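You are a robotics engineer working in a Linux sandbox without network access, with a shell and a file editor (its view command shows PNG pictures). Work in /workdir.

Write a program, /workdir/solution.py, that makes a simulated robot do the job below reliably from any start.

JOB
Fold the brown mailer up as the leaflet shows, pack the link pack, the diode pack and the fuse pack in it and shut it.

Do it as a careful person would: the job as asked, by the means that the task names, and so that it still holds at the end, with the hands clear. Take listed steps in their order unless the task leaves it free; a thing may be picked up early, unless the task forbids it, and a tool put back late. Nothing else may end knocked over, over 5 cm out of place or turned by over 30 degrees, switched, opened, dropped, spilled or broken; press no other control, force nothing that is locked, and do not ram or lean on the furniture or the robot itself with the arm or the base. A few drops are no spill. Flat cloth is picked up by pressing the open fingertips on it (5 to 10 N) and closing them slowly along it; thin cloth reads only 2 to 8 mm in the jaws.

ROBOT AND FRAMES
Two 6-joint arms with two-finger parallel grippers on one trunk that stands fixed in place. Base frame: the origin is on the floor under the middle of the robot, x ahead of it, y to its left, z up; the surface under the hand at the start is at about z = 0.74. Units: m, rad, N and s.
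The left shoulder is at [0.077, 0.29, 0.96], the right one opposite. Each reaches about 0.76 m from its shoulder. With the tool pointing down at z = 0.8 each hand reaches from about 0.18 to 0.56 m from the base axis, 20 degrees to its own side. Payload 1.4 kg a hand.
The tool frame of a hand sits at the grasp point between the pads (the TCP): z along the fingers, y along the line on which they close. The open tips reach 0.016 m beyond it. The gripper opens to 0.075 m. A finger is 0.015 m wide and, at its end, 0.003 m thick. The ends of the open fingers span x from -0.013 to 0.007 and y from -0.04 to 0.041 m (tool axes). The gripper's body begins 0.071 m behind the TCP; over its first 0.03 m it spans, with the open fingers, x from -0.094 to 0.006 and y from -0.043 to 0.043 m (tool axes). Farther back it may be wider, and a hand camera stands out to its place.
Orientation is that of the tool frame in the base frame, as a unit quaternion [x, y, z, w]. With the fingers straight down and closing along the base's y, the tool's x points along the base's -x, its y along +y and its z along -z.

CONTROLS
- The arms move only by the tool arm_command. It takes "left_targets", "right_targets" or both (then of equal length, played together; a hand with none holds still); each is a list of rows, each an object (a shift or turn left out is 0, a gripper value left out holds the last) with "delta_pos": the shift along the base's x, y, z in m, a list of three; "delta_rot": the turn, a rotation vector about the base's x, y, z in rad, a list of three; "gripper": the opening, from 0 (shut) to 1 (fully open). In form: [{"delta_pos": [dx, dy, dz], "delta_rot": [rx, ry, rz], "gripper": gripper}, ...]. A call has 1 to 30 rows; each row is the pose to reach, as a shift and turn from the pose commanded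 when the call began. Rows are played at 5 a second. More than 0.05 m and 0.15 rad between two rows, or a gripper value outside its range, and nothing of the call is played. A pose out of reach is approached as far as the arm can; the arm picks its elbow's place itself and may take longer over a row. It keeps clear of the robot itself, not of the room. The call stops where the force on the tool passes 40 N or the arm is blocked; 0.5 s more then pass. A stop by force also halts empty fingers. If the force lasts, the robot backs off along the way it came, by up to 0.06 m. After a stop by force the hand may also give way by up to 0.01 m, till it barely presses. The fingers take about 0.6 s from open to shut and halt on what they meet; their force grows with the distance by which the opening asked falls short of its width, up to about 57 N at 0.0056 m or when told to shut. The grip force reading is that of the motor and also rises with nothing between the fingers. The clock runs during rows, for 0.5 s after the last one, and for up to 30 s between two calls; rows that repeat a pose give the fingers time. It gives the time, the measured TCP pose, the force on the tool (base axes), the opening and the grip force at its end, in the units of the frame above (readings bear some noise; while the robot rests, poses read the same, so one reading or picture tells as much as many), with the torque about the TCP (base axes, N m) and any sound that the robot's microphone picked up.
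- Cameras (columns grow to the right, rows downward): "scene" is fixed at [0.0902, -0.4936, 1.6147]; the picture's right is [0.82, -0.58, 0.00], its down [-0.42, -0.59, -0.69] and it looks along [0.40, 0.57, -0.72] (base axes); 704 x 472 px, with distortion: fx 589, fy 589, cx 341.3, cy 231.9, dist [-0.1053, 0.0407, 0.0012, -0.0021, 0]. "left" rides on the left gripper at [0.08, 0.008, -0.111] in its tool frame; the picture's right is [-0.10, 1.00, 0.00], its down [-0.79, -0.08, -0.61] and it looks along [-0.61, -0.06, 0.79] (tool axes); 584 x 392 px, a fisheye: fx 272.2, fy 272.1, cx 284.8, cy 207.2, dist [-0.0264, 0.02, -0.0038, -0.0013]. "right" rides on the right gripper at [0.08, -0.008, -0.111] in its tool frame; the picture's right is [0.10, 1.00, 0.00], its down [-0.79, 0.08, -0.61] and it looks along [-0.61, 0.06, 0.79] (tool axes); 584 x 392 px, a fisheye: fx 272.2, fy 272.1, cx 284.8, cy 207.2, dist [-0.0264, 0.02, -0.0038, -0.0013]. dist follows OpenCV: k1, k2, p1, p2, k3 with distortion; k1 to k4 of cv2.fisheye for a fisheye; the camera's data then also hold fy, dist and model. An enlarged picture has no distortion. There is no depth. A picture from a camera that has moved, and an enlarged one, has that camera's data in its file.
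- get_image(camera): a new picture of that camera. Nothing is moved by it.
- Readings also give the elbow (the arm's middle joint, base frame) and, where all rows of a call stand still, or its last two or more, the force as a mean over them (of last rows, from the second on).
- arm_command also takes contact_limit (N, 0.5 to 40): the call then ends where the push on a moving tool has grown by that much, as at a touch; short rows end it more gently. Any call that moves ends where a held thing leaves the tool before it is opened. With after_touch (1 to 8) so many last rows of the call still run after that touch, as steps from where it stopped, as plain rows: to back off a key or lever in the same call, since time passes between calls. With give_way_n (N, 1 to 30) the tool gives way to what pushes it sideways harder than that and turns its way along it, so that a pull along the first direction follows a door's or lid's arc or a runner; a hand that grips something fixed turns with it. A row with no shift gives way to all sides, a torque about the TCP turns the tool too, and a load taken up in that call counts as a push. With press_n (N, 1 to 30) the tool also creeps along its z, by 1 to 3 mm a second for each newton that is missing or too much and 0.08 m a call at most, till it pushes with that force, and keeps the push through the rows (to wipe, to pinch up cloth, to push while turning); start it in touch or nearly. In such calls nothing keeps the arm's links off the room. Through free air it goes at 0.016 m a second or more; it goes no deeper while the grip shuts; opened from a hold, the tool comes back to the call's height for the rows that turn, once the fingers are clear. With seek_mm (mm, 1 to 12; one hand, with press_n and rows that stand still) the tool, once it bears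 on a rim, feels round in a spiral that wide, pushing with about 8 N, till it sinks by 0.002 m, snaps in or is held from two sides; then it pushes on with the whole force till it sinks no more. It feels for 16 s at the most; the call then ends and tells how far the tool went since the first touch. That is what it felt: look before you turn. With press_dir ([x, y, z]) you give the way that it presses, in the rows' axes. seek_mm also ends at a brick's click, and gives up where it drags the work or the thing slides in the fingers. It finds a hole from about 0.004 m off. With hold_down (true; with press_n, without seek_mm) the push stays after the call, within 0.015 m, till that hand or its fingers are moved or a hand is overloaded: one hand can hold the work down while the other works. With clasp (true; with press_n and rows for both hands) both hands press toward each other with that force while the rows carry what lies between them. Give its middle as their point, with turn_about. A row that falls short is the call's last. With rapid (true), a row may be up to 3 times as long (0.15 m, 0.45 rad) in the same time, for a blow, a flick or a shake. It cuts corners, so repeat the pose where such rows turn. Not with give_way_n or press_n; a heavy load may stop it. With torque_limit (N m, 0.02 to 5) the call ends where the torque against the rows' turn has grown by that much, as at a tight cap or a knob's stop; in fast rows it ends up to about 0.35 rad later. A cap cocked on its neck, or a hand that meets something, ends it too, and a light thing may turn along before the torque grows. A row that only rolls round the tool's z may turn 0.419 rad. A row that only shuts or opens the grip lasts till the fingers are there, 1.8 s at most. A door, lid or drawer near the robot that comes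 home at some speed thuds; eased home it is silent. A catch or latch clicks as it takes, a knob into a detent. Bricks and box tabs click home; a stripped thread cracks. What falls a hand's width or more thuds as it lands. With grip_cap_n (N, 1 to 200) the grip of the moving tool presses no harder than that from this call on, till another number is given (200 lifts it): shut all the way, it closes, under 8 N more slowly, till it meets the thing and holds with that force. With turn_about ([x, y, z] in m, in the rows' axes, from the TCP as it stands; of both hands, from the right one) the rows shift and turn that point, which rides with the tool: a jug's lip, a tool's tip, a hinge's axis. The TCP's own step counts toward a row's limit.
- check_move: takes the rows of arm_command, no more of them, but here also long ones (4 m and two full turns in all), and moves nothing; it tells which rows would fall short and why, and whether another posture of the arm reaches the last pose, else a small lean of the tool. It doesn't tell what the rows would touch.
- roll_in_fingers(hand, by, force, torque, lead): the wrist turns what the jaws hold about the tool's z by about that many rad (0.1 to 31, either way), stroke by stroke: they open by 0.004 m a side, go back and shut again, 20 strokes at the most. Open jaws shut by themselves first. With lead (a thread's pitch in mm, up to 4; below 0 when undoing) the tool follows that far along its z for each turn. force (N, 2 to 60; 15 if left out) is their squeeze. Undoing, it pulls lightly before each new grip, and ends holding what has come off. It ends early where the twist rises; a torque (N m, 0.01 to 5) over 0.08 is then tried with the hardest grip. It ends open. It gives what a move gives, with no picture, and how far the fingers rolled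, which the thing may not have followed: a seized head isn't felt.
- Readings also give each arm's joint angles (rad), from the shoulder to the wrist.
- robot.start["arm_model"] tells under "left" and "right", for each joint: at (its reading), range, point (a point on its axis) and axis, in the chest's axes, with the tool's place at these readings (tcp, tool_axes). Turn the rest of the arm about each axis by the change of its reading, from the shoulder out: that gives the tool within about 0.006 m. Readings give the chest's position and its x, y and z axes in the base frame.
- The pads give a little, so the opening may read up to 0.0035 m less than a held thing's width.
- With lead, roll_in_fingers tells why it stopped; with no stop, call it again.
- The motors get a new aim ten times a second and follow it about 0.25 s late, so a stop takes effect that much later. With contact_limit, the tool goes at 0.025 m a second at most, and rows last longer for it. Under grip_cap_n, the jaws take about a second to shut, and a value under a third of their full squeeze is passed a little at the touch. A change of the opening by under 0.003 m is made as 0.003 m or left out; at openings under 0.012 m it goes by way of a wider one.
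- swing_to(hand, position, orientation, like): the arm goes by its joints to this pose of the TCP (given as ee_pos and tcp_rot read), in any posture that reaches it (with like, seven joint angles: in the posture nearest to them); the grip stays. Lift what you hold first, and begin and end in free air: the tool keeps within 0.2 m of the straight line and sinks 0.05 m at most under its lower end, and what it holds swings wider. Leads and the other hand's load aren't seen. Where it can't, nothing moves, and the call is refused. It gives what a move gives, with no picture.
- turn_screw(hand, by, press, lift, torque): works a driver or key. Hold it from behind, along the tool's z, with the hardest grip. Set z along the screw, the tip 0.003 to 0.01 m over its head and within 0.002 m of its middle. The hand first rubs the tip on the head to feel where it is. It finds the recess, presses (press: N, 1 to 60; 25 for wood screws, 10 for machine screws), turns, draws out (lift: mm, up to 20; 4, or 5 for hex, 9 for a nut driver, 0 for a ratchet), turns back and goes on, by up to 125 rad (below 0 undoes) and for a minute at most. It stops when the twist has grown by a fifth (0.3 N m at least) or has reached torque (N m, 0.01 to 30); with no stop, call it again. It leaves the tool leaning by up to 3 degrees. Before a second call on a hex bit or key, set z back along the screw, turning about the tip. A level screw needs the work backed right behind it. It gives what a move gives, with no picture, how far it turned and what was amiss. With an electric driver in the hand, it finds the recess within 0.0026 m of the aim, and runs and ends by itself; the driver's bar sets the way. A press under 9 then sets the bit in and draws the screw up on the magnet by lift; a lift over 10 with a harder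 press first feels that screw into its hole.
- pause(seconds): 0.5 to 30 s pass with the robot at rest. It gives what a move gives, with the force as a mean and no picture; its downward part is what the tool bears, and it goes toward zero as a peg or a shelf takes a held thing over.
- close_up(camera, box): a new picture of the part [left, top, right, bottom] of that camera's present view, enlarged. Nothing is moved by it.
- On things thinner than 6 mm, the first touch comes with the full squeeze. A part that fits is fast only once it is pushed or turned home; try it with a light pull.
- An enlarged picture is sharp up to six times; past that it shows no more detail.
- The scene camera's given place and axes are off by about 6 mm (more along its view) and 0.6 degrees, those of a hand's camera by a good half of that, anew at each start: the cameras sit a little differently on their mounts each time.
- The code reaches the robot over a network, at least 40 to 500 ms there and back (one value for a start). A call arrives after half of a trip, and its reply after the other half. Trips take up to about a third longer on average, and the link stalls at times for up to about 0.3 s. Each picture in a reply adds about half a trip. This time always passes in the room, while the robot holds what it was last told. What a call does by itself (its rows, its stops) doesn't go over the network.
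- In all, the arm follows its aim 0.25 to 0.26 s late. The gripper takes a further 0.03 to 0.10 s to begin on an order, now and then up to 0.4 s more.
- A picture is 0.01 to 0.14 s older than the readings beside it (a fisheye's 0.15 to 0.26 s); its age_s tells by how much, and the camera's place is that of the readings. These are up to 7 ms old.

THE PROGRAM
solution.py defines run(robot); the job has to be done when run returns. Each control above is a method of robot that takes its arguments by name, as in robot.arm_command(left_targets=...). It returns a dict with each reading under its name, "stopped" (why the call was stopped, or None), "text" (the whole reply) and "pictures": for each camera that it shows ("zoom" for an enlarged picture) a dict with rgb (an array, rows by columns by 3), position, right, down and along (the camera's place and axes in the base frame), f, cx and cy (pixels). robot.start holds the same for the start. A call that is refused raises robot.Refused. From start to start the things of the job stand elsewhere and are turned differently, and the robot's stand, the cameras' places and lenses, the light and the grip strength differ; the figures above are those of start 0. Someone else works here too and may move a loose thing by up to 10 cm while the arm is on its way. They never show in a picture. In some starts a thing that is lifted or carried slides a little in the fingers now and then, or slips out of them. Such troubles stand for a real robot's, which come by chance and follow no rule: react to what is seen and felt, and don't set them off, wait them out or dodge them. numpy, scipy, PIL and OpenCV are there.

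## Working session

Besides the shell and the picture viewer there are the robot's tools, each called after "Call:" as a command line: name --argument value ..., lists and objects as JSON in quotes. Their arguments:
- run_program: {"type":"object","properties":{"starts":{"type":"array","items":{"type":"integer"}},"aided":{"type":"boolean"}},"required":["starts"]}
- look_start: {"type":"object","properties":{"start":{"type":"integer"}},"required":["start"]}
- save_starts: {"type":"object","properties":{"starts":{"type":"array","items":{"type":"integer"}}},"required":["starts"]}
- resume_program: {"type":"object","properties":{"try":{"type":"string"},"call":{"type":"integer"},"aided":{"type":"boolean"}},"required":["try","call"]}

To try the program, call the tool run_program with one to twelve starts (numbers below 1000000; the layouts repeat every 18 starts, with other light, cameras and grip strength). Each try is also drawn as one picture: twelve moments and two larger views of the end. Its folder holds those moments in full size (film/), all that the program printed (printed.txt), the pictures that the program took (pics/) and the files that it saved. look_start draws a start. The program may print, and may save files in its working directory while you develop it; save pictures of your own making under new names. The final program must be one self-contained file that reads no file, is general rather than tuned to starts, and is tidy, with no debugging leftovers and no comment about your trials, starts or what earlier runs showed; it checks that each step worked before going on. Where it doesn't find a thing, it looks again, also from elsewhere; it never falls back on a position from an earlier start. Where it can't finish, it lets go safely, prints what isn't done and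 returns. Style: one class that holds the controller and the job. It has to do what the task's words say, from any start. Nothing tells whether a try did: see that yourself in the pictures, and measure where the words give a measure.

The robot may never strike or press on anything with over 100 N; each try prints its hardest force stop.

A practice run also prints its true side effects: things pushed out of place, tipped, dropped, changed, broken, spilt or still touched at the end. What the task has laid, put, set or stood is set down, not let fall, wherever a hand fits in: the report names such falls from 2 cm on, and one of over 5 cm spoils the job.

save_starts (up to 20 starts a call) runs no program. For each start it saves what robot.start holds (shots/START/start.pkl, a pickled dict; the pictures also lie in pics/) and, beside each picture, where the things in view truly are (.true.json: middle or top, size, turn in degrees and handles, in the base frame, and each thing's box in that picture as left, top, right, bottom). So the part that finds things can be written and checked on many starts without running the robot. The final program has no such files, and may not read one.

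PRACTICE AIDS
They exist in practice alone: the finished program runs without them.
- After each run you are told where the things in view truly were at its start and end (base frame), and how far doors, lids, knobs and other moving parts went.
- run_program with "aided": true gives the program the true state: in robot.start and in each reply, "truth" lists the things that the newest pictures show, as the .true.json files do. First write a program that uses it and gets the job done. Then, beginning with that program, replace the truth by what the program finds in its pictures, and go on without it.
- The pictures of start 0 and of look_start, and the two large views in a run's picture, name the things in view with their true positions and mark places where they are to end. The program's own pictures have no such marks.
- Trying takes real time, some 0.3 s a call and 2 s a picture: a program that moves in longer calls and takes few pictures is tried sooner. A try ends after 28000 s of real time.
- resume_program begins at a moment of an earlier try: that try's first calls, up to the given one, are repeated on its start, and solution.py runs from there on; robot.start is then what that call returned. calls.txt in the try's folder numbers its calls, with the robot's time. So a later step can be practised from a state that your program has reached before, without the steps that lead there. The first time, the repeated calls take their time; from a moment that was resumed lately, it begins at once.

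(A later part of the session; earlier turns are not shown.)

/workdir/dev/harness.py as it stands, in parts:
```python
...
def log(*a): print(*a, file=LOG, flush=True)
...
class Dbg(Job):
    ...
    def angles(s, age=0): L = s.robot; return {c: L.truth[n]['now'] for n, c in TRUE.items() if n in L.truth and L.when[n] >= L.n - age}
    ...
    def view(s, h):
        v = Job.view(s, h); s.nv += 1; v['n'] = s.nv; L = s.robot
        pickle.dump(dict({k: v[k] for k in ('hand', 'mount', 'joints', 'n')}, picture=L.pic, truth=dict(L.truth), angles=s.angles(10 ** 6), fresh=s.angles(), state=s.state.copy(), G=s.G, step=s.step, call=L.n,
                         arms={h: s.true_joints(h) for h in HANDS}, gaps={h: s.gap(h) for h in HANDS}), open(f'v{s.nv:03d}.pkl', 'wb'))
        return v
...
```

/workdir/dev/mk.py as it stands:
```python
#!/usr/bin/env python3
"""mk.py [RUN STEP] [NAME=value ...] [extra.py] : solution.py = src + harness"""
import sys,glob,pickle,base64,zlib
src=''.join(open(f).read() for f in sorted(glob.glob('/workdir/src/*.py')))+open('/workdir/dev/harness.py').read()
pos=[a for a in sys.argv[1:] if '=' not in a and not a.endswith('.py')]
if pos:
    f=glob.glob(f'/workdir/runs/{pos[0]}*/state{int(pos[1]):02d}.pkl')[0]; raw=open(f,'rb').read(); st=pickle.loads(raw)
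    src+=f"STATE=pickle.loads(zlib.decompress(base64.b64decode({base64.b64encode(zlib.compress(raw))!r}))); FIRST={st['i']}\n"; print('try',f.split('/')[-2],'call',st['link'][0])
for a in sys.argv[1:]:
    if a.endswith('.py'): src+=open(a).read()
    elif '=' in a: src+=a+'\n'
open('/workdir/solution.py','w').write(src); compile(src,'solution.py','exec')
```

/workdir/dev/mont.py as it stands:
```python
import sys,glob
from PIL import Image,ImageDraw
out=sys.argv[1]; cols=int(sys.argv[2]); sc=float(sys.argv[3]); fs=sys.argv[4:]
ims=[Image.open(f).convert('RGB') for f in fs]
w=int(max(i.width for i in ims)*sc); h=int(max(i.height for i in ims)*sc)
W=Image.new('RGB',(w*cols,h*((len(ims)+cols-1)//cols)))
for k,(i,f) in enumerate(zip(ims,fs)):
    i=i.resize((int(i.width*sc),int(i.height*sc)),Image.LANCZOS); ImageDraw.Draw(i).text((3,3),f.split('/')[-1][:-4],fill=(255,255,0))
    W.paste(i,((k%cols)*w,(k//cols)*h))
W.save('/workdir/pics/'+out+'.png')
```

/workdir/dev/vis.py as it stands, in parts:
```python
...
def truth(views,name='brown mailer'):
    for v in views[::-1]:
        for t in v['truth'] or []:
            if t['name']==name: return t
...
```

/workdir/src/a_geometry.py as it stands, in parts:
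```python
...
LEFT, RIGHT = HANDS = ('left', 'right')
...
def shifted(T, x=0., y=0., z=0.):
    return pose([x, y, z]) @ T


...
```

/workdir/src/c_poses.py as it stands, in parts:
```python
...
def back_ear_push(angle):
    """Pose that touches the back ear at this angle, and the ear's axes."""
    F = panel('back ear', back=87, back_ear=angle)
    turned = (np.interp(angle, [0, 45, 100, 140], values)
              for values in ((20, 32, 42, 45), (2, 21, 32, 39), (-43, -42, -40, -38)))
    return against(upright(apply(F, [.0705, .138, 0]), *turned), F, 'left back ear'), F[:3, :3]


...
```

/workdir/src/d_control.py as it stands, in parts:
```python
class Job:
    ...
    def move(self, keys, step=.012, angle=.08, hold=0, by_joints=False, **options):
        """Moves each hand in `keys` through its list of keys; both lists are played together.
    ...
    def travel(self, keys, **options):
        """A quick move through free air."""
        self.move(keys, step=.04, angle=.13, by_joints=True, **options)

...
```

```bash
cd /workdir; cat > dev/lg.sh <<'E'
#!/bin/sh
# lg.sh RUN_startN from_step to_step [all]
awk -v a=$2 -v b=$3 '/^== /{on=($2>=a&&$2<=b)} on' /workdir/runs/$1*/log.txt | { [ -n "$4" ] && cat || grep -v " rest \| survey [LR]"; } | cut -c1-${W:-200}
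E
chmod +x dev/lg.sh; dev/lg.sh 062_start3 1 9
```

```text
== 1 make room call 21 t 24
  site [0.375 0.055 0.   ]
  slide fuse pack [  0.447   0.302 -42.   ] left [0.024 0.016]
  22 t31 hover L(445,301,85)e(-2,-0,-2)g0.0f[1,0,2] box(-0,0)0 
  pack fuse pack [  0.449   0.302 -42.   ] true (array([0.448, 0.303, 0.748]), -44.0, 0, '(164,231,8)')
  24 t34 drag L(443,302,9)e(-6,0,-8)g0.0f[0,1,2] [fuse(451,393,748)-61,0] box(-0,0)0 
  25 t35 drag L(445,302,68)e(2,-0,-1)g0.0f[0,-1,-2] box(-0,0)0 
  pack fuse pack [  0.457   0.395 -63.   ] true (array([0.455, 0.394, 0.748]), -61.0, 0, '(194,317,8)')
== 2 bring the blank call 27 t 38
  28 t40 bring L(395,190,69)e(-3,-1,-4)g0.0f[-5,3,0] R(468,70,72)e(4,-1,-1)g0.0f[-8,3,-1] box(-0,0)0 
  LOC v17 [ 0.346  0.039 14.335] 0.1s off(-1,0)-0.1 
  31 t43 drag L(396,190,1)e(-2,-1,-2)g0.0f[1,0,11] R(463,72,2)e(-2,1,-1)g0.0f[4,-1,12] box(-1,0)-0 
  32 t46 drag L(475,185,0)e(9,-5,-3)g0.0f[-9,0,7] R(462,88,2)e(-1,5,-1)g0.0f[6,-8,8] box(29,2)-13 
  33 t47 drag L(476,185,1)e(21,-9,-2)g0.0f[4,-4,2] R(461,88,2)e(-1,9,-1)g0.0f[-5,1,9] box(29,2)-13 
  34 t49 drag L(475,181,62)e(-0,-4,1)g0.0f[0,1,-3] R(462,88,60)e(0,0,-2)g0.0f[-1,0,-3] box(29,2)-13 
  LOC v19 [0.374 0.048 0.671] 0.1s off(-0,0)0.6 
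== 3 lift the left flap call 37 t 51
  38 t53 pinch_up L(-10,210,43)e(-2,0,-3)g75.0f[-4,2,1] box(-0,0)1 
  39 t54 pinch_up L(-13,211,12)e(-5,2,-1)g75.0f[1,1,2] box(-0,0)1 
  40 t56 pinch_up L(-12,211,4)e(-4,2,-1)g74.7f[-1,3,21] box(-0,0)1 
  41 t58 pinch_up L(-15,212,-1)e(-3,2,-2)g74.7f[2,-3,23] box(-0,0)1 
  42 t59 pinch_up L(-13,212,-0)e(-1,6,-2)g64.4f[-2,4,23] box(-0,5)1 
  43 t63 pinch_up L(-14,198,22)e(-1,3,-6)g58.7f[-2,6,22] box(-1,4)-0 li=50
  44 t66 pinch_up L(-6,205,68)e(7,-3,4)g74.7f[-1,0,-2] box(1,1)1 li=21
  LOC v21 [0.374 0.048 1.111] 0.1s off(1,1)0.1 li=21/21
== 4 lift the right flap call 46 t 69
  47 t71 pinch_up R(-12,209,42)e(-4,-0,-4)g75.0f[-7,3,1] box(1,1)0 li=21
  48 t72 pinch_up R(-12,209,13)e(-4,-0,-1)g75.0f[1,-1,2] box(1,1)0 li=21
  49 t74 pinch_up R(-12,210,5)e(-4,1,-1)g74.7f[-2,2,19] box(1,1)0 li=21
  50 t75 pinch_up R(-13,210,2)e(-2,-0,1)g74.7f[3,-4,19] box(1,-0)0 li=21
  51 t77 pinch_up R(-13,209,1)e(-2,4,-0)g65.9f[-1,3,26] box(1,-3)0 li=21
  52 t81 pinch_up R(-14,193,24)e(-2,-1,-4)g62.9f[-2,6,24] box(1,-3)0 li=21 rt=4 ri=49
  53 t84 pinch_up R(-7,203,66)e(5,-3,3)g74.9f[0,-1,-2] box(1,-3)0 li=21 rt=1 ri=20
  LOC v22 [0.373 0.045 1.236] 0.1s off(1,0)0.0 ri=20/20
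== 5 lift the front call 55 t 86
  56 t89 pinch_up R(-92,61,43)e(-2,1,-3)g74.9f[-3,4,0] box(1,0)0 li=21 rt=1 ri=20
  57 t90 pinch_up R(-94,62,11)e(-4,2,-2)g74.9f[1,0,2] box(1,0)0 li=21 rt=1 ri=20
  58 t92 pinch_up R(-94,60,6)e(-3,-0,0)g74.5f[-1,0,20] box(1,0)0 li=21 rt=1 ri=20
  59 t94 pinch_up R(-94,66,1)e(-1,6,-0)g74.5f[5,-1,19] box(1,0)0 li=21 rt=1 ri=20
  60 t95 pinch_up R(-93,66,-1)e(-4,7,-2)g65.5f[-4,1,26] box(-1,0)0 li=20 rt=1 ri=20
  61 t99 pinch_up R(-79,63,23)e(0,3,-3)g61.6f[-5,1,24] box(-1,0)0 front=45 li=20 rt=1 ri=20
  62 t102 pinch_up R(-84,56,68)e(6,-3,4)g74.7f[0,0,-2] box(4,3)-1 front=17 li=20 ri=20
  LOC v23 [0.377 0.046 0.071] 0.1s off(1,2)0.2 
== 6 raise the front call 64 t 106
  65 t109 raise_front R(-96,62,77)e(-3,3,-5)g75.0f[1,0,2] L(38,48,57)e(-2,3,-6)g22.0f[-5,2,0] box(1,2)0 front=17 li=20
  66 t112 pin L(31,51,-4)e(-9,6,-7)g22.0f[1,2,28] box(1,2)0 front=17 li=20
  67 t114 raise_front R(-97,61,17)e(-4,2,-5)g75.0f[1,0,3] box(1,2)0 front=17
  68 t118 raise_front R(-11,53,45)e(-0,-2,-0)g44.8f[-9,2,4] box(1,1)0 front=118
  69 t120 raise_front R(-0,53,37)e(-2,-2,1)g44.8f[-9,2,4] box(2,1)0 front=134 ri=20
  70 t121 raise_front R(4,54,33)e(-5,-1,5)g45.0f[-10,3,10] box(2,1)0 front=141 lfe=-11 rfe=-11 ri=20
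  71 t122 raise_front R(5,53,31)e(-4,-2,4)g45.0f[-10,3,13] box(2,1)0 front=144 lfe=-18 rfe=-18 ri=20
  73 t136 raise_front R(-55,74,104)e(5,-4,6)g44.6f[3,-4,-1] box(2,1)0 front=87 lfe=-13 li=20 rfe=-13
  74 t139 unpin L(48,41,94)e(8,-4,6)g22.0f[0,1,-2] box(2,1)0 front=87 lfe=-13 rfe=-13 ri=20
  LOC v24 [ 0.422  0.047 -0.66 ] 0.1s off(-44,0)0.9 BAD lfe=-13/-9 rfe=-13/-8
== 7 raise the back call 77 t 142
  78 t145 raise_back R(177,179,87)e(1,5,-7)g59.5f[-9,-1,0] L(-59,64,91)e(-3,4,-5)g45.4f[-4,3,0] box(0,0)-0 front=87 lfe=-13 li=20 ri=20
  79 t146 raise_back L(-64,66,40)e(-8,6,-6)g45.4f[1,1,2] box(0,0)-0 front=87 lfe=-13 li=20 rfe=-13 ri=20
  80 t148 grip L(-58,63,41)e(-2,3,-5)g2.5f[0,1,2] box(-1,-0)-0 front=90 lfe=-13 li=20 rfe=-13 ri=20
  81 t150 raise_back L(-46,62,145)e(1,2,-1)g2.5f[-6,0,-2] R(175,169,42)e(-1,0,3)g59.5f[-1,1,3] box(-1,-0)-0 tilt18 front=83 back=1 lfe=-13 li=20 ri=20
  82 t152 raise_back R(175,113,39)e(-1,-1,5)g59.5f[0,0,2] box(-2,-0)-0 tilt18 front=83 back=1 lid=1 lfe=-13 li=20
  83 t154 raise_back L(-60,65,42)e(-4,5,-4)g2.5f[0,2,5] R(167,111,61)e(5,3,-1)g59.7f[-11,1,2] box(-3,4)1 tilt11 front=101 back=1 lid=1 lfe=-13 li=20 rw=4
  84 t156 grip R(162,110,64)e(0,1,1)g2.1f[-8,1,2] box(0,3)1 tilt8 front=98 back=7 lid=12 lfe=-13 li=20 rw=23
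  85 t160 raise_back L(-8,2,88)e(-0,2,-0)g0.0f[-4,4,0] box(-2,4)1 tilt8 front=87 back=8 lid=10 lfe=-13 rfe=-13 rw=22
  LOC v26 [ 0.385  0.055 -0.338] 0.1s off(-8,-3)1.6 BAD front=87/98! back=8/28! lid=10/-2! lfe=-13/-9 rfe=-13/-8 rw=22/25
  87 t163 pin L(-11,3,0)e(-3,3,-3)g0.0f[0,0,20] box(1,-0)-0 front=87 back=22 lid=4 lfe=-13 lo=1 rfe=-13 rw=23
  88 t167 raise_back R(73,118,114)e(3,1,-5)g2.1f[6,0,5] box(1,-0)-0 front=87 back=78 lid=4 lfe=-13 lo=1 rfe=-13 rw=8
  89 t170 unpin L(1,-7,95)e(9,-7,7)g0.0f[-1,-1,-3] box(1,-0)-0 front=87 back=78 lid=5 rfe=-13 ri=20 rw=8
  90 t171 raise_back L(-37,200,123)e(3,0,3)g0.0f[6,-1,0] box(1,-0)-0 lid=5 lfe=-13 li=20 ri=20 rw=8
  91 t173 steady R(62,118,112)e(1,1,-7)g2.1f[5,-1,12] box(1,-0)-0 lid=6 lfe=-13 li=20 rfe=-13 ri=20 rw=6
  LOC v27 [0.413 0.045 5.535] 0.1s off(-35,9)-4.3 BAD back=82/104! lid=6/-9! lfe=-13/-9 rw=5/4
  94 t176 steady R(65,119,112)e(4,2,-7)g2.1f[0,1,16] box(0,0)-0 back=81 lid=7 lfe=-13 li=20 rfe=-13 ri=20 rw=6
== 8 shift call 94 t 176
  95 t179 shift_tray L(-56,61,93)e(0,1,-3)g44.8f[-4,3,0] box(-1,0)-0 front=87 lid=7 lfe=-13 lo=1 ri=20 rw=6
  96 t180 shift_tray L(-61,62,39)e(-5,2,-7)g44.8f[0,1,2] box(-1,0)-0 front=87 back=81 lid=8 lfe=-13 lo=1 rw=6
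  97 t182 grip L(-59,61,39)e(-3,1,-7)g2.5f[1,1,3] box(-1,-0)1 front=90 back=81 lid=8 lfe=-13 lo=1 rw=6
  98 t184 shift_tray L(-51,66,40)e(-9,1,-6)g2.5f[-5,0,1] R(70,117,115)e(-1,2,-4)g2.1f[-4,2,6] box(3,4)-1 tilt1 front=92 back=79 lid=7 lfe=-13 lo=1 ro=1 rw=5
  99 t186 steady R(62,120,109)e(1,3,-10)g2.1f[3,2,18] box(-9,0)-1 tilt1 front=92 back=74 lid=13 lfe=-13 lo=1 ro=1 rw=5
  100 t188 shift_tray L(-51,56,112)e(6,-4,6)g22.4f[0,-1,-3] box(-9,0)-1 tilt1 front=87 lid=13 lfe=-13 lo=1 ro=1 ri=20 rw=5
  LOC v28 [0.419 0.04  0.625] 0.1s off(-39,16)-1.4 BAD back=73/83! lid=13/6! lfe=-13/-9 li=20/17
  103 t193 steady R(59,120,111)e(-2,3,-8)g2.1f[7,-1,12] box(0,0)-0 tilt1 lid=3 lfe=-13 li=20 rfe=-13 ro=1 ri=20 rw=5
== 9 left ears call 103 t 193
  104 t195 fold_back_ear L(79,176,58)e(-0,4,-6)g0.0f[-7,-1,0] box(0,0)-0 lid=3 lo=1 li=20 ro=1 ri=20 rw=6
  105 t197 fold_back_ear L(85,126,13)e(-4,-2,-1)g0.0f[1,1,3] box(0,0)-0 back=85 lid=3 lo=1 li=20 ro=1 rw=6
  107 t205 fold_back_ear L(32,85,11)e(4,9,-6)g0.0f[0,6,2] box(-31,-27)19 tilt2 back=80 lid=8 lbe=14 li=20 lw=-3 ro=2 ri=20 rw=25
  108 t207 fold_back_ear L(35,172,80)e(11,2,3)g0.0f[0,-2,-2] box(-32,-27)19 tilt2 lid=8 lbe=4 li=20 lw=-1 rfe=-13 ro=2 ri=20 rw=25
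  LOC v29 [0.355 0.03  3.843] 0.1s off(-7,-0)14.4 BAD back=79/71! lid=8/13 lbe=4/77! li=20/17 rw=25/3!
  111 t213 fold_back_ear L(77,175,59)e(-2,3,-5)g0.0f[-4,0,1] box(0,0)0 tilt2 lid=8 lbe=4 li=20 lw=-1 ro=2 ri=20 rw=25
  112 t215 fold_back_ear L(83,127,10)e(-6,-1,-4)g0.0f[-4,2,2] box(0,0)0 tilt2 lid=8 lbe=4 li=20 lw=-1 ro=2 ri=20 rw=25
  114 t223 fold_back_ear L(32,86,9)e(4,11,-8)g0.0f[0,5,6] box(-23,-20)13 tilt1 back=74 lid=15 lbe=52 lo=-2 li=20 lw=-1 ro=2 rw=38
  115 t225 fold_back_ear L(32,170,87)e(8,-0,10)g0.0f[-2,-2,-5] box(-25,-22)14 tilt2 lid=15 lbe=27 lo=-2 li=20 lw=-1 ro=2 ri=20 rw=39
  LOC v30 [3.6200e-01 2.0000e-02 2.0802e+01] 0.1s off(-36,-7)11.4 BAD back=74/81! lbe=27/77! rw=39/26!
  118 t232 fold_back_ear L(73,178,57)e(-6,5,-7)g0.0f[-1,-1,3] box(0,0)0 tilt2 lid=15 lbe=27 lo=-2 li=20 lw=-1 ro=2 ri=20 rw=39
  119 t233 fold_back_ear L(86,130,9)e(-3,3,-5)g0.0f[0,2,3] box(0,0)0 tilt2 lid=15 lbe=27 lo=-2 li=20 lw=-1 ro=2 ri=20 rw=39
  120 t235 fold_back_ear L(49,143,14)e(0,0,0)g0.0f[2,1,1] box(0,0)0 tilt2 lid=15 lfe=-13 lbe=27 lo=-2 li=20 lw=-1 ro=2 rw=39 STOP left hand out of reach, approached as far as the arm can
END left ears 120 234.6  box(0,0)0 tilt2 lid=15 lfe=-13 lbe=27 lo=-2 li=20 lw=-1 ro=2 rw=39
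```

```bash
cd /workdir; W=170 dev/lg.sh 062_start12 7 10; W=170 dev/lg.sh 062_start5 5 5 | head -12; grep -n "def backear" -A9 dev/chain.py | cut -c1-250; grep -h -A6 "backear\|lbe" runs/04[4-7]*/printed.txt | cut -c1-220 | head -20
```

```text
== 7 raise the back call 87 t 157
  88 t161 raise_back R(179,179,88)e(3,5,-6)g60.3f[-11,-1,0] L(-58,61,92)e(-2,1,-4)g44.9f[-4,2,0] box(0,0)-0 front=87 lfe=-12 li=22 ri=21
  89 t162 raise_back L(-70,66,39)e(-13,6,-7)g44.9f[1,0,1] box(0,0)-0 front=87 lfe=-12 li=22 ri=21
  90 t163 grip L(-63,61,39)e(-6,1,-7)g2.6f[-1,0,1] box(-6,-1)-0 front=91 lfe=-12 li=22 rfe=-12
  91 t166 raise_back L(-44,64,142)e(3,4,-4)g2.6f[-6,1,-2] R(174,170,36)e(-2,1,-3)g60.3f[-4,0,2] box(2,1)-0 tilt19 front=83 lfe=-12 li=22 ri=21
  92 t167 raise_back R(172,113,32)e(-4,-1,-2)g60.3f[2,1,2] box(-1,2)-0 tilt19 front=83 back=1 lid=1 lfe=-12 li=22
  93 t170 raise_back L(-64,65,42)e(-8,5,-4)g2.6f[1,2,3] R(166,112,62)e(5,4,-1)g60.3f[-9,0,2] box(-8,4)-0 tilt10 front=101 back=1 lid=1 lfe=-12 li=22 rw=4
  94 t172 grip R(162,110,66)e(-0,1,3)g2.0f[-8,0,3] box(-6,3)-0 tilt7 front=98 back=8 lid=11 lfe=-12 li=22 rw=22
  95 t175 raise_back L(-8,1,87)e(-0,1,-1)g0.0f[-4,6,0] box(-8,4)-0 tilt8 front=87 back=7 lid=10 lfe=-12 rfe=-12 rw=22
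  LOC v28 [0.38  0.061 0.471] 0.1s off(-9,0)0.4 BAD front=87/98! back=7/28! lid=10/-2! lbe=0/-3 rw=22/24
  97 t178 pin L(-14,2,0)e(-6,2,-3)g0.0f[0,-1,21] box(1,-0)-0 front=87 back=21 lid=4 lfe=-12 lo=1 rfe=-12 rw=23
  98 t182 raise_back R(71,118,118)e(0,2,-8)g2.0f[6,-1,6] box(1,-0)-0 front=87 back=79 lid=4 lfe=-12 lo=1 rfe=-12 rw=9
  99 t184 unpin L(2,-6,98)e(10,-6,10)g0.0f[0,0,-1] box(1,-0)-0 front=87 back=79 lid=4 rfe=-12 ri=21 rw=9
  100 t186 raise_back L(-38,206,125)e(2,6,5)g0.0f[3,1,0] box(0,0)-0 lid=4 lfe=-12 li=22 ri=21 rw=9
  101 t187 steady R(62,119,116)e(1,3,-10)g2.0f[6,-2,12] box(0,0)-0 lid=4 lfe=-12 li=22 ri=21 rw=7
  LOC v29 [0.406 0.054 4.894] 0.1s off(-34,10)-4.1 BAD lid=4/-1 lw=0/-3 rw=7/11
  104 t190 steady R(62,119,117)e(0,3,-10)g2.0f[5,-1,12] box(0,0)-0 lid=4 lfe=-12 li=22 rfe=-12 ri=21 rw=7
== 8 shift call 104 t 190
  105 t193 shift_tray L(-59,62,92)e(-3,2,-4)g44.9f[-3,1,0] box(0,0)-0 front=87 lid=4 lfe=-12 lo=1 ri=21 rw=6
  106 t194 shift_tray L(-66,64,43)e(-9,4,-3)g44.9f[1,1,2] box(0,0)-0 front=87 back=83 lid=4 lfe=-12 lo=1 rw=6
  107 t196 grip L(-59,60,44)e(-2,-0,-2)g2.6f[-1,2,3] box(0,0)-0 front=90 back=83 lid=4 lfe=-12 lo=1 rw=7
  108 t199 shift_tray L(-51,62,44)e(-14,2,-2)g2.6f[-7,1,3] R(76,122,118)e(-3,4,-8)g2.0f[-6,0,4] box(2,-1)-2 front=93 back=76 lid=8 lfe=-12 lo=1 rw=5
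  109 t200 steady R(63,121,112)e(2,5,-14)g2.0f[1,-2,18] box(-17,-0)-1 front=93 back=68 lid=17 lfe=-12 lo=1 rw=5
  110 t202 shift_tray L(-50,55,112)e(6,-5,6)g22.6f[-2,-2,-3] box(-16,1)-2 front=87 back=67 lid=18 lfe=-12 ri=21 rw=4
  LOC v30 [0.412 0.057 1.042] 0.1s off(-38,4)-3.2 BAD back=67/100! lid=18/-1! li=22/18 lw=0/-3 rw=4/10
  113 t207 steady R(58,123,112)e(-3,7,-15)g2.0f[7,1,10] box(-17,0)-3 back=68 lid=18 lfe=-12 li=22 ro=1 ri=21 rw=4
== 9 left ears call 113 t 207
  114 t210 fold_back_ear L(77,178,58)e(-2,5,-6)g0.0f[-6,-3,0] box(-17,0)-3 lid=18 li=22 ro=1 ri=21 rw=4
  115 t211 fold_back_ear L(83,127,14)e(-6,-0,0)g0.0f[0,0,2] box(-17,0)-3 back=67 lid=18 li=22 ro=1 rw=4
  117 t219 fold_back_ear L(25,87,5)e(-3,12,-12)g0.0f[0,7,1] [link(283,-212,748)0,0] box(-64,-42)17 tilt1 back=51 lid=32 lbe=4 lw=-2 rbe=1 ro=2 rt=2 ri=22 rw=27
  118 t222 fold_back_ear L(35,177,81)e(10,7,4)g0.0f[0,0,-3] box(-86,-17)3 tilt6 lid=43 lbe=1 li=22 lw=-1 rbe=1 ro=1 rt=1 ri=22 rw=13
  LOC v31 [ 0.38   0.062 -3.44 ] 0.1s off(-92,-22)4.3 BAD back=39/66! lid=43/18! li=22/18
  121 t228 fold_front_ear L(-63,128,103)e(0,-3,2)g41.5f[1,1,2] box(-1,1)-0 tilt8 front=86 lid=44 lfe=-12 lo=1 li=22 rbe=1 ro=1 rt=1 ri=22 rw=12
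  122 t229 fold_front_ear L(-59,136,37)e(4,5,-3)g41.5f[-1,-2,1] box(-2,1)-1 tilt8 front=86 lid=44 lfe=-12 lbe=1 lo=1 li=22 rbe=1 ro=1 rt=1 rw=12
  123 t231 fold_front_ear L(-50,131,38)e(-7,5,-4)g2.0f[-6,2,0] box(-14,0)-0 tilt8 front=80 lid=46 lfe=34 lbe=1 lo=1 li=22 rbe=1 ro=1 rt=1 rw=12
  125 t240 fold_front_ear L(-51,74,39)e(-8,1,-3)g2.3f[-1,5,1] box(-18,4)-2 tilt8 front=78 back=32 lid=48 lfe=142 lbe=1 lo=1 li=22 rbe=1 ro=1 rw=11
  126 t244 fold_front_ear L(-23,97,93)e(6,-4,5)g19.1f[0,0,-4] box(-17,4)-2 tilt14 front=75 lid=49 lfe=83 lbe=1 lo=2 li=22 rbe=1 ro=1 rt=1 rw=11
  LOC v32 [ 0.27   0.05  -1.526] 0.1s off(-0,-0)0.4 back=36/26! lid=50/46 li=22/18
== 10 take lid left call 128 t 245
  129 t249 take_lid L(60,138,182)e(-2,0,-5)g44.4f[-4,-1,0] box(-0,-0)0 tilt14 back=36 lid=50 lfe=82 lbe=1 lw=-1 rbe=1 ro=1 rt=1 ri=22 rw=11
  130 t251 take_lid L(54,85,104)e(-8,2,-3)g44.4f[0,1,2] box(-0,-0)0 tilt15 back=36 lid=50 lfe=82 lbe=1 lo=2 lw=-1 rbe=1 ro=1 rw=11
  131 t252 grip L(60,84,104)e(-2,1,-3)g0.0f[1,1,2] box(-0,-0)0 tilt15 back=36 lid=50 lfe=82 lbe=1 lo=2 lw=-1 rbe=1 ro=1 rw=11
END take lid left 131 252.5  box(-0,-0)0 tilt15 back=36 lid=50 lfe=82 lbe=1 lo=2 lw=-1 rbe=1 ro=1 rw=11
== 5 lift the front call 76 t 140
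  77 t143 pinch_up R(-93,62,43)e(-2,2,-3)g75.1f[-4,4,1] box(1,-1)-0 li=25 ri=21
  78 t144 pinch_up R(-94,62,11)e(-4,2,-2)g75.1f[0,-1,2] box(1,-1)-0 li=25 ri=21
  79 t146 pinch_up R(-91,62,6)e(-1,2,0)g74.5f[-5,3,20] box(1,-1)-0 li=25 ri=21
  80 t148 pinch_up R(-90,64,3)e(1,3,2)g74.5f[-4,-3,19] box(1,-1)-0 li=25 ri=21
  81 t150 pinch_up R(-85,66,0)e(3,4,-1)g63.2f[-8,2,27] box(1,-1)-0 li=25 ri=21
  82 t154 pinch_up R(-55,63,2)e(21,1,-24)g0.0f[-4,2,17] box(0,-1)-0 front=1 li=25 ri=21
  83 t158 pinch_up R(-85,60,67)e(3,-2,3)g74.8f[-1,0,-2] box(0,-1)-0 li=25 ri=21
  LOC v28 [0.335 0.089 1.367] 0.0s off(0,-0)-0.1 
  86 t165 pinch_up R(-93,61,42)e(-3,1,-3)g75.1f[-3,5,1] box(0,-0)-0 li=25 ri=21
  87 t166 pinch_up R(-95,62,12)e(-5,2,-1)g75.1f[0,0,1] box(0,-0)-0 li=25 ri=21
  88 t168 pinch_up R(-92,62,6)e(-2,2,-0)g74.5f[-2,1,18] box(0,-0)-0 li=25 ri=21
#54 straight l tip=[52.6 85.1 103.1] e=[-2. 1. -4.6] F=[-1.5 0.8 -8.7] w=2.2,57.3 box=[-6 1],0,t0 lfe=-13 lwt=1 lbe=1 bw=86 lid=4 riw=20 rlw=6
#58 ear r tip=[30.3 -72.7 19.2] e=[2.6 3.3 2.2] F=[0.7 0.5 0.6] w=0.0,43.8 box=[-1 0],-1,t0 fw=87 rfe=-13 lbe=1 bw=85 llw=1 lid=4 rwt=-1 riw=20 rbe=149 rlw=6
#59 rest r tip=[31.4 -181. 83.6] e=[7.3 -1. 6.4] F=[-1.6 -0.9 0.4] w=0.0,43.3 box=[-1 0],-1,t0 rfe=-13 lbe=1 bw=85 llw=1 lid=4 rwt=-1 riw=20 rbe=85 rlw=6
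#62 eargrip r tip=[-51.2 -127.2 38.5] e=[-8.3 -0.9 -3.5] F=[0.5 -0.8 3. ] w=2.2,56.9 box=[-7 -1],1,t0 fw=87 rfe=32 lbe=1 bw=81 lid=8 rwt=-1 riw=20 rbe=85 rlw=6
#64 ear r tip=[-51.3 -74.1 38.7] e=[-7.5 -1. -3.3] F=[-0.3 0.3 -0.1] w=1.9,57.0 box=[-8 0],1,t0 fw=88 rfe=147 bw=81 lid=8 rwt=-1 rbe=85 rlw=6
#65 rest r tip=[-25.2 -99.3 90.5] e=[3.2 1.7 2.4] F=[-0.6 -0.5 1.5] w=18.9,0.1 box=[-8 0],1,t0 fw=87 rfe=85 bw=81 lid=8 rwt=-1 rbe=85 rlw=6
#68 lid r tip=[66.2 -82.9 104.5] e=[2.3 0.1 -2.2] F=[0. 0. 0.] w=2.2,57.2 box=[-1 -1],0,t0 lwt=1 rfe=85 bw=80 llw=-1 lid=7 rbe=85 rlw=4
#70 swap l tip=[78.9 170.7 158.5] e=[4.5 3.5 -2.1] F=[-1.3 0.4 1.2] w=37.4,0.0 r tip=[67. -83.1 101. ] e=[3.1 -0.1 -5.7] F=[0.2 0.2 -9.3] w=2.2,57.1 box=[-1 -1],0,t0 rfe=85 bw=79 llw=-1 lid=8 rwt=-1 riw=20 rbe=85 rlw=4
#71 straight r tip=[47.7 -83.5 103.3] e=[-5.3 -1.6 -4.5] F=[-1.5 -0.8 -7.7] w=2.2,56.5 box=[-10 0],0,t0 rfe=85 bw=86 llw=-1 lid=3 rwt=-1 riw=20 rbe=85 rlw=3
#75 ear l tip=[28.7 74.6 17.6] e=[1. -1.3 0.5] F=[1.5 -1.4 -0.6] w=0.0,41.0 box=[-2 -1],1,t0 lfe=-13 fw=87 lwt=1 liw=21 lbe=142 bw=85 llw=-1 lid=3 rbe=85 rlw=4
#76 rest l tip=[30. 181.6 79.2] e=[5.8 1.6 2. ] F=[-2.1 0.8 0.7] w=0.0,40.6 box=[-2 -1],1,t0 lfe=-13 lwt=1 liw=21 rfe=85 lbe=80 bw=85 llw=-1 lid=3 rbe=85 rlw=4
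#79 eargrip l tip=[-52.4 127.4 36.3] e=[-9.6 1.1 -5.8] F=[0.1 0.2 1.3] w=2.6,14.0 box=[-10 1],0,t0 lfe=32 fw=88 lwt=1 liw=21 lbe=80 bw=80 lid=8 rbe=85 rlw=3
#81 ear l tip=[-53.2 71.8 39.1] e=[-9.4 -1.4 -2.9] F=[-0.1 0.1 0.1] w=2.6,14.6 box=[-10 1],0,t1 lfe=148 fw=86 lwt=1 rfe=85 lbe=80 bw=81 lid=8 rbe=85 rlw=3
#82 rest l tip=[-23.6 100. 90.9] e=[4.7 -1.1 2.9] F=[-1.1 0.5 2.4] w=18.6,0.1 box=[-10 1],0,t0 lfe=86 fw=86 lwt=1 lbe=80 bw=80 llw=-1 lid=7 rbe=85 rlw=2
STOPPED stopped in row 11 (left hand): the arm was blocked; the commanded pose
#84 STOP l tip=[1.8 251.8 37.6] e=[0. 0. 0.] F=[0. 0. 0.] w=0.0,44.1 r tip=[65.7 -82.1 104.9] e=[0. 0. 0.] F=[0. 0. 0.] w=2.2,57.2 box=[1 0],0,t0 lwt=1 liw=21 rfe=85 bw=80 lid=7 rwt=-1 rbe=85 rlw=2
--
#54 straight l tip=[54.1 85.3 100.7] e=[-0.6 1.2 -7. ] F=[-2. 1.2 -15.2] w=2.2,57.3 box=[1 0],0,t0 lfe=-13 low=1 lwt=1 lbe=1 bw=88 lid=2 riw=20 rlw=6
#58 ear r tip=[31.3 -70.8 19.9] e=[3.2 4.6 2.9] F=[0.7 0.5 0. ] w=0.0,43.7 box=[-1 1],-1,t0 fw=87 rfe=-13 lbe=1 bw=88 llw=1 lid=2 rwt=-1 riw=20 rbe=153 rlw=6
#59 rest r tip=[29.1 -171.2 81.5] e=[5. -1.2 4.3] F=[-0.8 -0.4 0. ] w=0.0,43.3 box=[-1 1],-1,t0 rfe=-13 lbe=1 bw=88 llw=1 lid=2 rwt=-1 riw=20 rbe=87 rlw=6
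```

```bash
cd /workdir; cat > /tmp/x2.py <<'E'
def MAIN(j):
    hand=LEFT
    def key(angle, effort=1.):
        T, axes = back_ear_push(angle)
        return T, 0, effort * axes[:, 2] * (.4 + .016 * angle)
    j.view(LEFT); start = key(-24)[0]
    j.travel({hand: (shifted(start, -.01, .045, .05), 0)})
    j.move({hand: [shifted(start, 0, .03, .02), start]}, step=.025)
    h,T,push=j.holder
    for V in (18,8,2):
        j.move({h:(T,0,[-2.5*V/18,0,-V])},hold=1)
        for a in (-10,5,20):
            j.move({hand:key(a)},step=.01,hold=1); j.view(LEFT); log(V,a,j.angles(),j.robot.truth['brown mailer'])
        j.move({hand:key(-24)},step=.01,hold=1)
E
dev/mk.py 062_start3 9 /tmp/x2.py
```

```text
try 062_start3 call 103
```

Call:
resume_program --try "062_start3" --call 103 --aided true

```text
start 3: the program ran to its end; ended at 219 s after 27 calls; force stops 0; side effects: mailer right dust is still touched; picture: runs/063_start3/film.png
truly, at the start (base frame, m): brown mailer middle [0.341, 0.039, 0.741], turned -76.0 degrees; link pack middle [0.271, -0.219, 0.748], turned 149.0 degrees; brown mailer inside top [0.345, 0.04, 0.743], turned -76.0 degrees; diode pack middle [0.598, -0.239, 0.748], turned 1.0 degrees; fuse pack middle [0.443, 0.302, 0.748], turned -44.0 degrees; brown mailer right inner wall middle [0.392, -0.162, 0.741], turned to 0.0 degrees (shut 90.0, open 0.0); brown mailer right wall top middle [0.383, -0.128, 0.741], turned to 0.0 degrees (shut 90.0, open 0.0); brown mailer right outer wall middle [0.374, -0.093, 0.741], turned to -0.0 degrees (shut 90.0, open 0.0); brown mailer right front ear middle [0.287, -0.104, 0.741], turned to -0.0 degrees (shut 90.0, open 0.0); brown mailer left outer wall middle [0.308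, 0.17, 0.741], turned to -0.0 degrees (shut 90.0, open 0.0); four-stud strip middle [0.33, -0.3, 0.745], turned -3.0 degrees; brown mailer right back ear middle [0.457, -0.061, 0.741], turned to 0.0 degrees (shut 90.0, open 0.0); brown mailer left front ear middle [0.225, 0.138, 0.741], turned to -0.0 degrees (shut 90.0, open 0.0); brown mailer left wall top middle [0.299, 0.205, 0.741], turned to 0.0 degrees (shut 90.0, open 0.0); brown mailer left back ear middle [0.395, 0.181, 0.741], turned to 0.0 degrees (shut 90.0, open 0.0); brown mailer left inner wall middle [0.29, 0.239, 0.741], turned to 0.0 degrees (shut 90.0, open 0.0)
truly, at the end (base frame, m): brown mailer middle [0.362, 0.049, 0.743], turned -85.0 degrees; link pack middle [0.271, -0.219, 0.748], turned 149.0 degrees; brown mailer inside top [0.366, 0.049, 0.745], turned -85.0 degrees; diode pack middle [0.598, -0.239, 0.748], turned 1.0 degrees; fuse pack middle [0.451, 0.393, 0.748], turned -61.0 degrees; brown mailer right lid wing middle [0.436, -0.062, 0.861], turned to 11.7 degrees (shut 90.0, open 0.0); brown mailer left back ear middle [0.411, 0.179, 0.776], turned to 1.4 degrees (shut 90.0, open 0.0); brown mailer right back ear middle [0.434, -0.07, 0.772], turned to 0.0 degrees (shut 90.0, open 0.0); brown mailer left lid wing middle [0.42, 0.169, 0.864], turned to 0.3 degrees (shut 90.0, open 0.0); brown mailer left outer wall middle [0.349, 0.184, 0.745], turned to 0.2 degrees (shut 90.0, open 0.0); brown mailer left wall top middle [0.346, 0.22, 0.745], turned to -0.1 degrees (shut 90.0, open 0.0); brown mailer right outer wall middle [0.374, -0.086, 0.742], turned to 0.7 degrees (shut 90.0, open 0.0); brown mailer lid middle [0.431, 0.054, 0.862], turned to 5.9 degrees (shut 90.0,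 open 0.0); brown mailer right wall top middle [0.377, -0.122, 0.742], turned to 0.4 degrees (shut 90.0, open 0.0); brown mailer left inner wall middle [0.343, 0.253, 0.757], turned to 20.4 degrees (shut 90.0, open 0.0); brown mailer right inner wall middle [0.38, -0.155, 0.753], turned to 20.0 degrees (shut 90.0, open 0.0)
truly, parts that move: brown mailer right inner wall turns from 90 (shut) to 0 (open) degrees: 0 at the start, 0 to 48.6 on the way, 20 at the end; brown mailer right wall top turns from 90 (shut) to 0 (open) degrees: 0 at the start, 0 to 3.7 on the way, 0.4 at the end; brown mailer right outer wall turns from 90 (shut) to 0 (open) degrees: -0 at the start, -0.2 to 0.8 on the way, 0.7 at the end; brown mailer right front ear turns from 90 (shut) to 0 (open) degrees: -0 at the start, -27.9 to -0 on the way, -12.7 at the end; brown mailer left outer wall turns from 90 (shut) to 0 (open) degrees: -0 at the start, -0.1 to 0.8 on the way, 0.2 at the end; brown mailer right back ear turns from 90 (shut) to 0 (open) degrees: 0 at the start, -0.1 to 0 on the way, 0 at the end; brown mailer left front ear turns from 90 (shut) to 0 (open) degrees: -0 at the start, -27.9 to -0 on the way, -12.6 at the end; brown mailer left wall top turns from 90 (shut) to 0 (open) degrees: 0 at the start, -0.1 to 0.2 on the way, -0.1 at the end
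END left ears 130 219  box(-14,-6)6 tilt1 lid=6 lbe=1 li=20 ro=1 ri=20 rw=12
```

```bash
cd /workdir; python3 - <<'E'
import re
for l in open('/workdir/runs/063_start3/log.txt'):
    if l[0].isdigit():
        d=eval(l[l.index('{'):l.index('}')+1]); print(l[:7],{k:v for k,v in d.items() if k in('back','lid','left back ear','left outer')},l[l.index("'centre'"):].strip()[:140])
    else: print(l.strip()[:110])
E
python3 dev/mont.py m1 2 1.3 $(ls runs/063*/pics/*left.png | tail -9 | sed -n '1p;2p;3p;9p')
```

```text
105 t196 MAIN L(78,176,58)e(-1,4,-5)g0.0f[-7,-2,0] box(0,0)-0 lid=3 lo=1 li=20 ro=1 ri=20 rw=6
106 t197 MAIN L(86,126,14)e(-3,-2,-0)g0.0f[0,0,2] box(0,0)-0 back=85 lid=3 lo=1 li=20 ro=1 rw=6
107 t198 MAIN R(59,120,111)e(-2,3,-8)g2.1f[5,0,12] box(0,-0)1 back=85 lid=3 lo=1 li=20 ro=1 rw=6
108 t199 MAIN L(76,135,16)e(-1,-0,1)g0.0f[6,0,-4] box(0,-0)1 lid=3 lo=1 li=20 ro=1 ri=20 rw=6
18 -10  {'lid': 3.4, 'left back ear': 0.2, 'left outer': 0.6} 'centre': [0.376, 0.055, 0.742], 'size': [0.206, 0.113, 0.003], 'yaw': -90.0, 'tilt': 0, 'foot_top_z': [0.74, 0.745]}
110 t201 MAIN L(60,139,15)e(-3,-0,0)g0.0f[6,1,-3] box(-3,-1)2 tilt1 lid=3 lfe=-13 lbe=3 lo=1 li=20 ro=1 rw=7
18 5 {' {'lid': 3.4, 'left back ear': 2.5, 'left outer': 0.6} 'centre': [0.373, 0.054, 0.742], 'size': [0.206, 0.113, 0.003], 'yaw': -89.0, 'tilt': 1, 'foot_top_z': [0.74, 0.745]}
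112 t202 MAIN L(47,138,15)e(-4,-1,-0)g0.0f[6,1,-4] box(-10,-5)6 tilt1 lid=4 lfe=-13 lbe=1 li=20 ro=1 rw=11
18 20 { {'lid': 3.7, 'left back ear': 1.4, 'left outer': 0.5} 'centre': [0.366, 0.05, 0.743], 'size': [0.206, 0.113, 0.003], 'yaw': -85.0, 'tilt': 1, 'foot_top_z': [0.74, 0.745]}
114 t204 MAIN L(90,126,15)e(1,-1,1)g0.0f[-8,-1,2] box(-10,-5)6 tilt1 lid=4 lbe=1 li=20 ro=1 ri=20 rw=11
115 t206 MAIN R(61,119,115)e(0,2,-5)g2.1f[1,-2,3] box(-10,-5)6 tilt1 lid=4 lbe=1 li=20 ro=1 ri=20 rw=11
116 t207 MAIN L(75,133,14)e(-2,-3,-0)g0.0f[7,1,-2] box(-10,-5)6 tilt1 lid=4 lbe=1 li=20 ro=1 ri=20 rw=11
8 -10 { {'lid': 3.8, 'left back ear': 1.4, 'left outer': 0.5} 'centre': [0.366, 0.05, 0.743], 'size': [0.206, 0.113, 0.003], 'yaw': -85.0, 'tilt': 1, 'foot_top_z': [0.74, 0.745]}
118 t208 MAIN L(58,136,14)e(-5,-2,-1)g0.0f[6,0,-4] box(-10,-5)6 tilt1 lid=4 lbe=1 li=20 ro=1 ri=20 rw=11
8 5 {'l {'lid': 3.9, 'left back ear': 1.4, 'left outer': 0.5} 'centre': [0.366, 0.05, 0.743], 'size': [0.206, 0.113, 0.003], 'yaw': -85.0, 'tilt': 1, 'foot_top_z': [0.74, 0.745]}
120 t210 MAIN L(46,135,14)e(-5,-3,-1)g0.0f[5,0,-4] box(-11,-6)6 tilt1 lid=4 lfe=-13 lbe=1 li=20 ro=1 rw=12
8 20 {' {'lid': 4.2, 'left back ear': 1.4, 'left outer': 0.4} 'centre': [0.365, 0.049, 0.743], 'size': [0.206, 0.113, 0.003], 'yaw': -85.0, 'tilt': 1, 'foot_top_z': [0.74, 0.745]}
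122 t212 MAIN L(91,128,14)e(2,1,-0)g0.0f[-7,-1,2] box(-11,-6)6 tilt1 lid=4 lbe=1 li=20 ro=1 ri=20 rw=12
123 t213 MAIN R(62,119,115)e(1,1,-4)g2.1f[4,0,-2] box(-12,-6)6 tilt1 lid=5 lbe=1 li=20 ro=1 ri=20 rw=11
124 t214 MAIN L(76,136,14)e(-1,0,-1)g0.0f[7,1,-3] box(-13,-6)6 tilt1 lid=5 lbe=1 li=20 ro=1 ri=20 rw=11
2 -10 { {'lid': 5.4, 'left back ear': 1.4, 'left outer': 0.3} 'centre': [0.363, 0.049, 0.743], 'size': [0.206, 0.113, 0.003], 'yaw': -85.0, 'tilt': 1, 'foot_top_z': [0.74, 0.746]}
126 t215 MAIN L(59,136,16)e(-4,-2,0)g0.0f[6,2,-4] box(-13,-6)6 tilt1 lid=5 lbe=1 li=20 ro=1 ri=20 rw=11
2 5 {'l {'lid': 5.4, 'left back ear': 1.4, 'left outer': 0.3} 'centre': [0.363, 0.049, 0.743], 'size': [0.206, 0.113, 0.003], 'yaw': -85.0, 'tilt': 1, 'foot_top_z': [0.74, 0.746]}
128 t217 MAIN L(45,135,15)e(-7,-3,-1)g0.0f[6,0,-3] box(-14,-6)6 tilt1 lid=6 lfe=-13 lbe=1 li=20 ro=1 rw=12
2 20 {' {'lid': 5.9, 'left back ear': 1.4, 'left outer': 0.2} 'centre': [0.362, 0.049, 0.743], 'size': [0.206, 0.113, 0.003], 'yaw': -85.0, 'tilt': 1, 'foot_top_z': [0.74, 0.746]}
130 t219 MAIN L(91,128,17)e(2,1,3)g0.0f[-8,0,2] box(-14,-6)6 tilt1 lid=6 lbe=1 li=20 ro=1 ri=20 rw=12
END left ears 130 218.7  box(-14,-6)6 tilt1 lid=6 lbe=1 li=20 ro=1 ri=20 rw=12
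```

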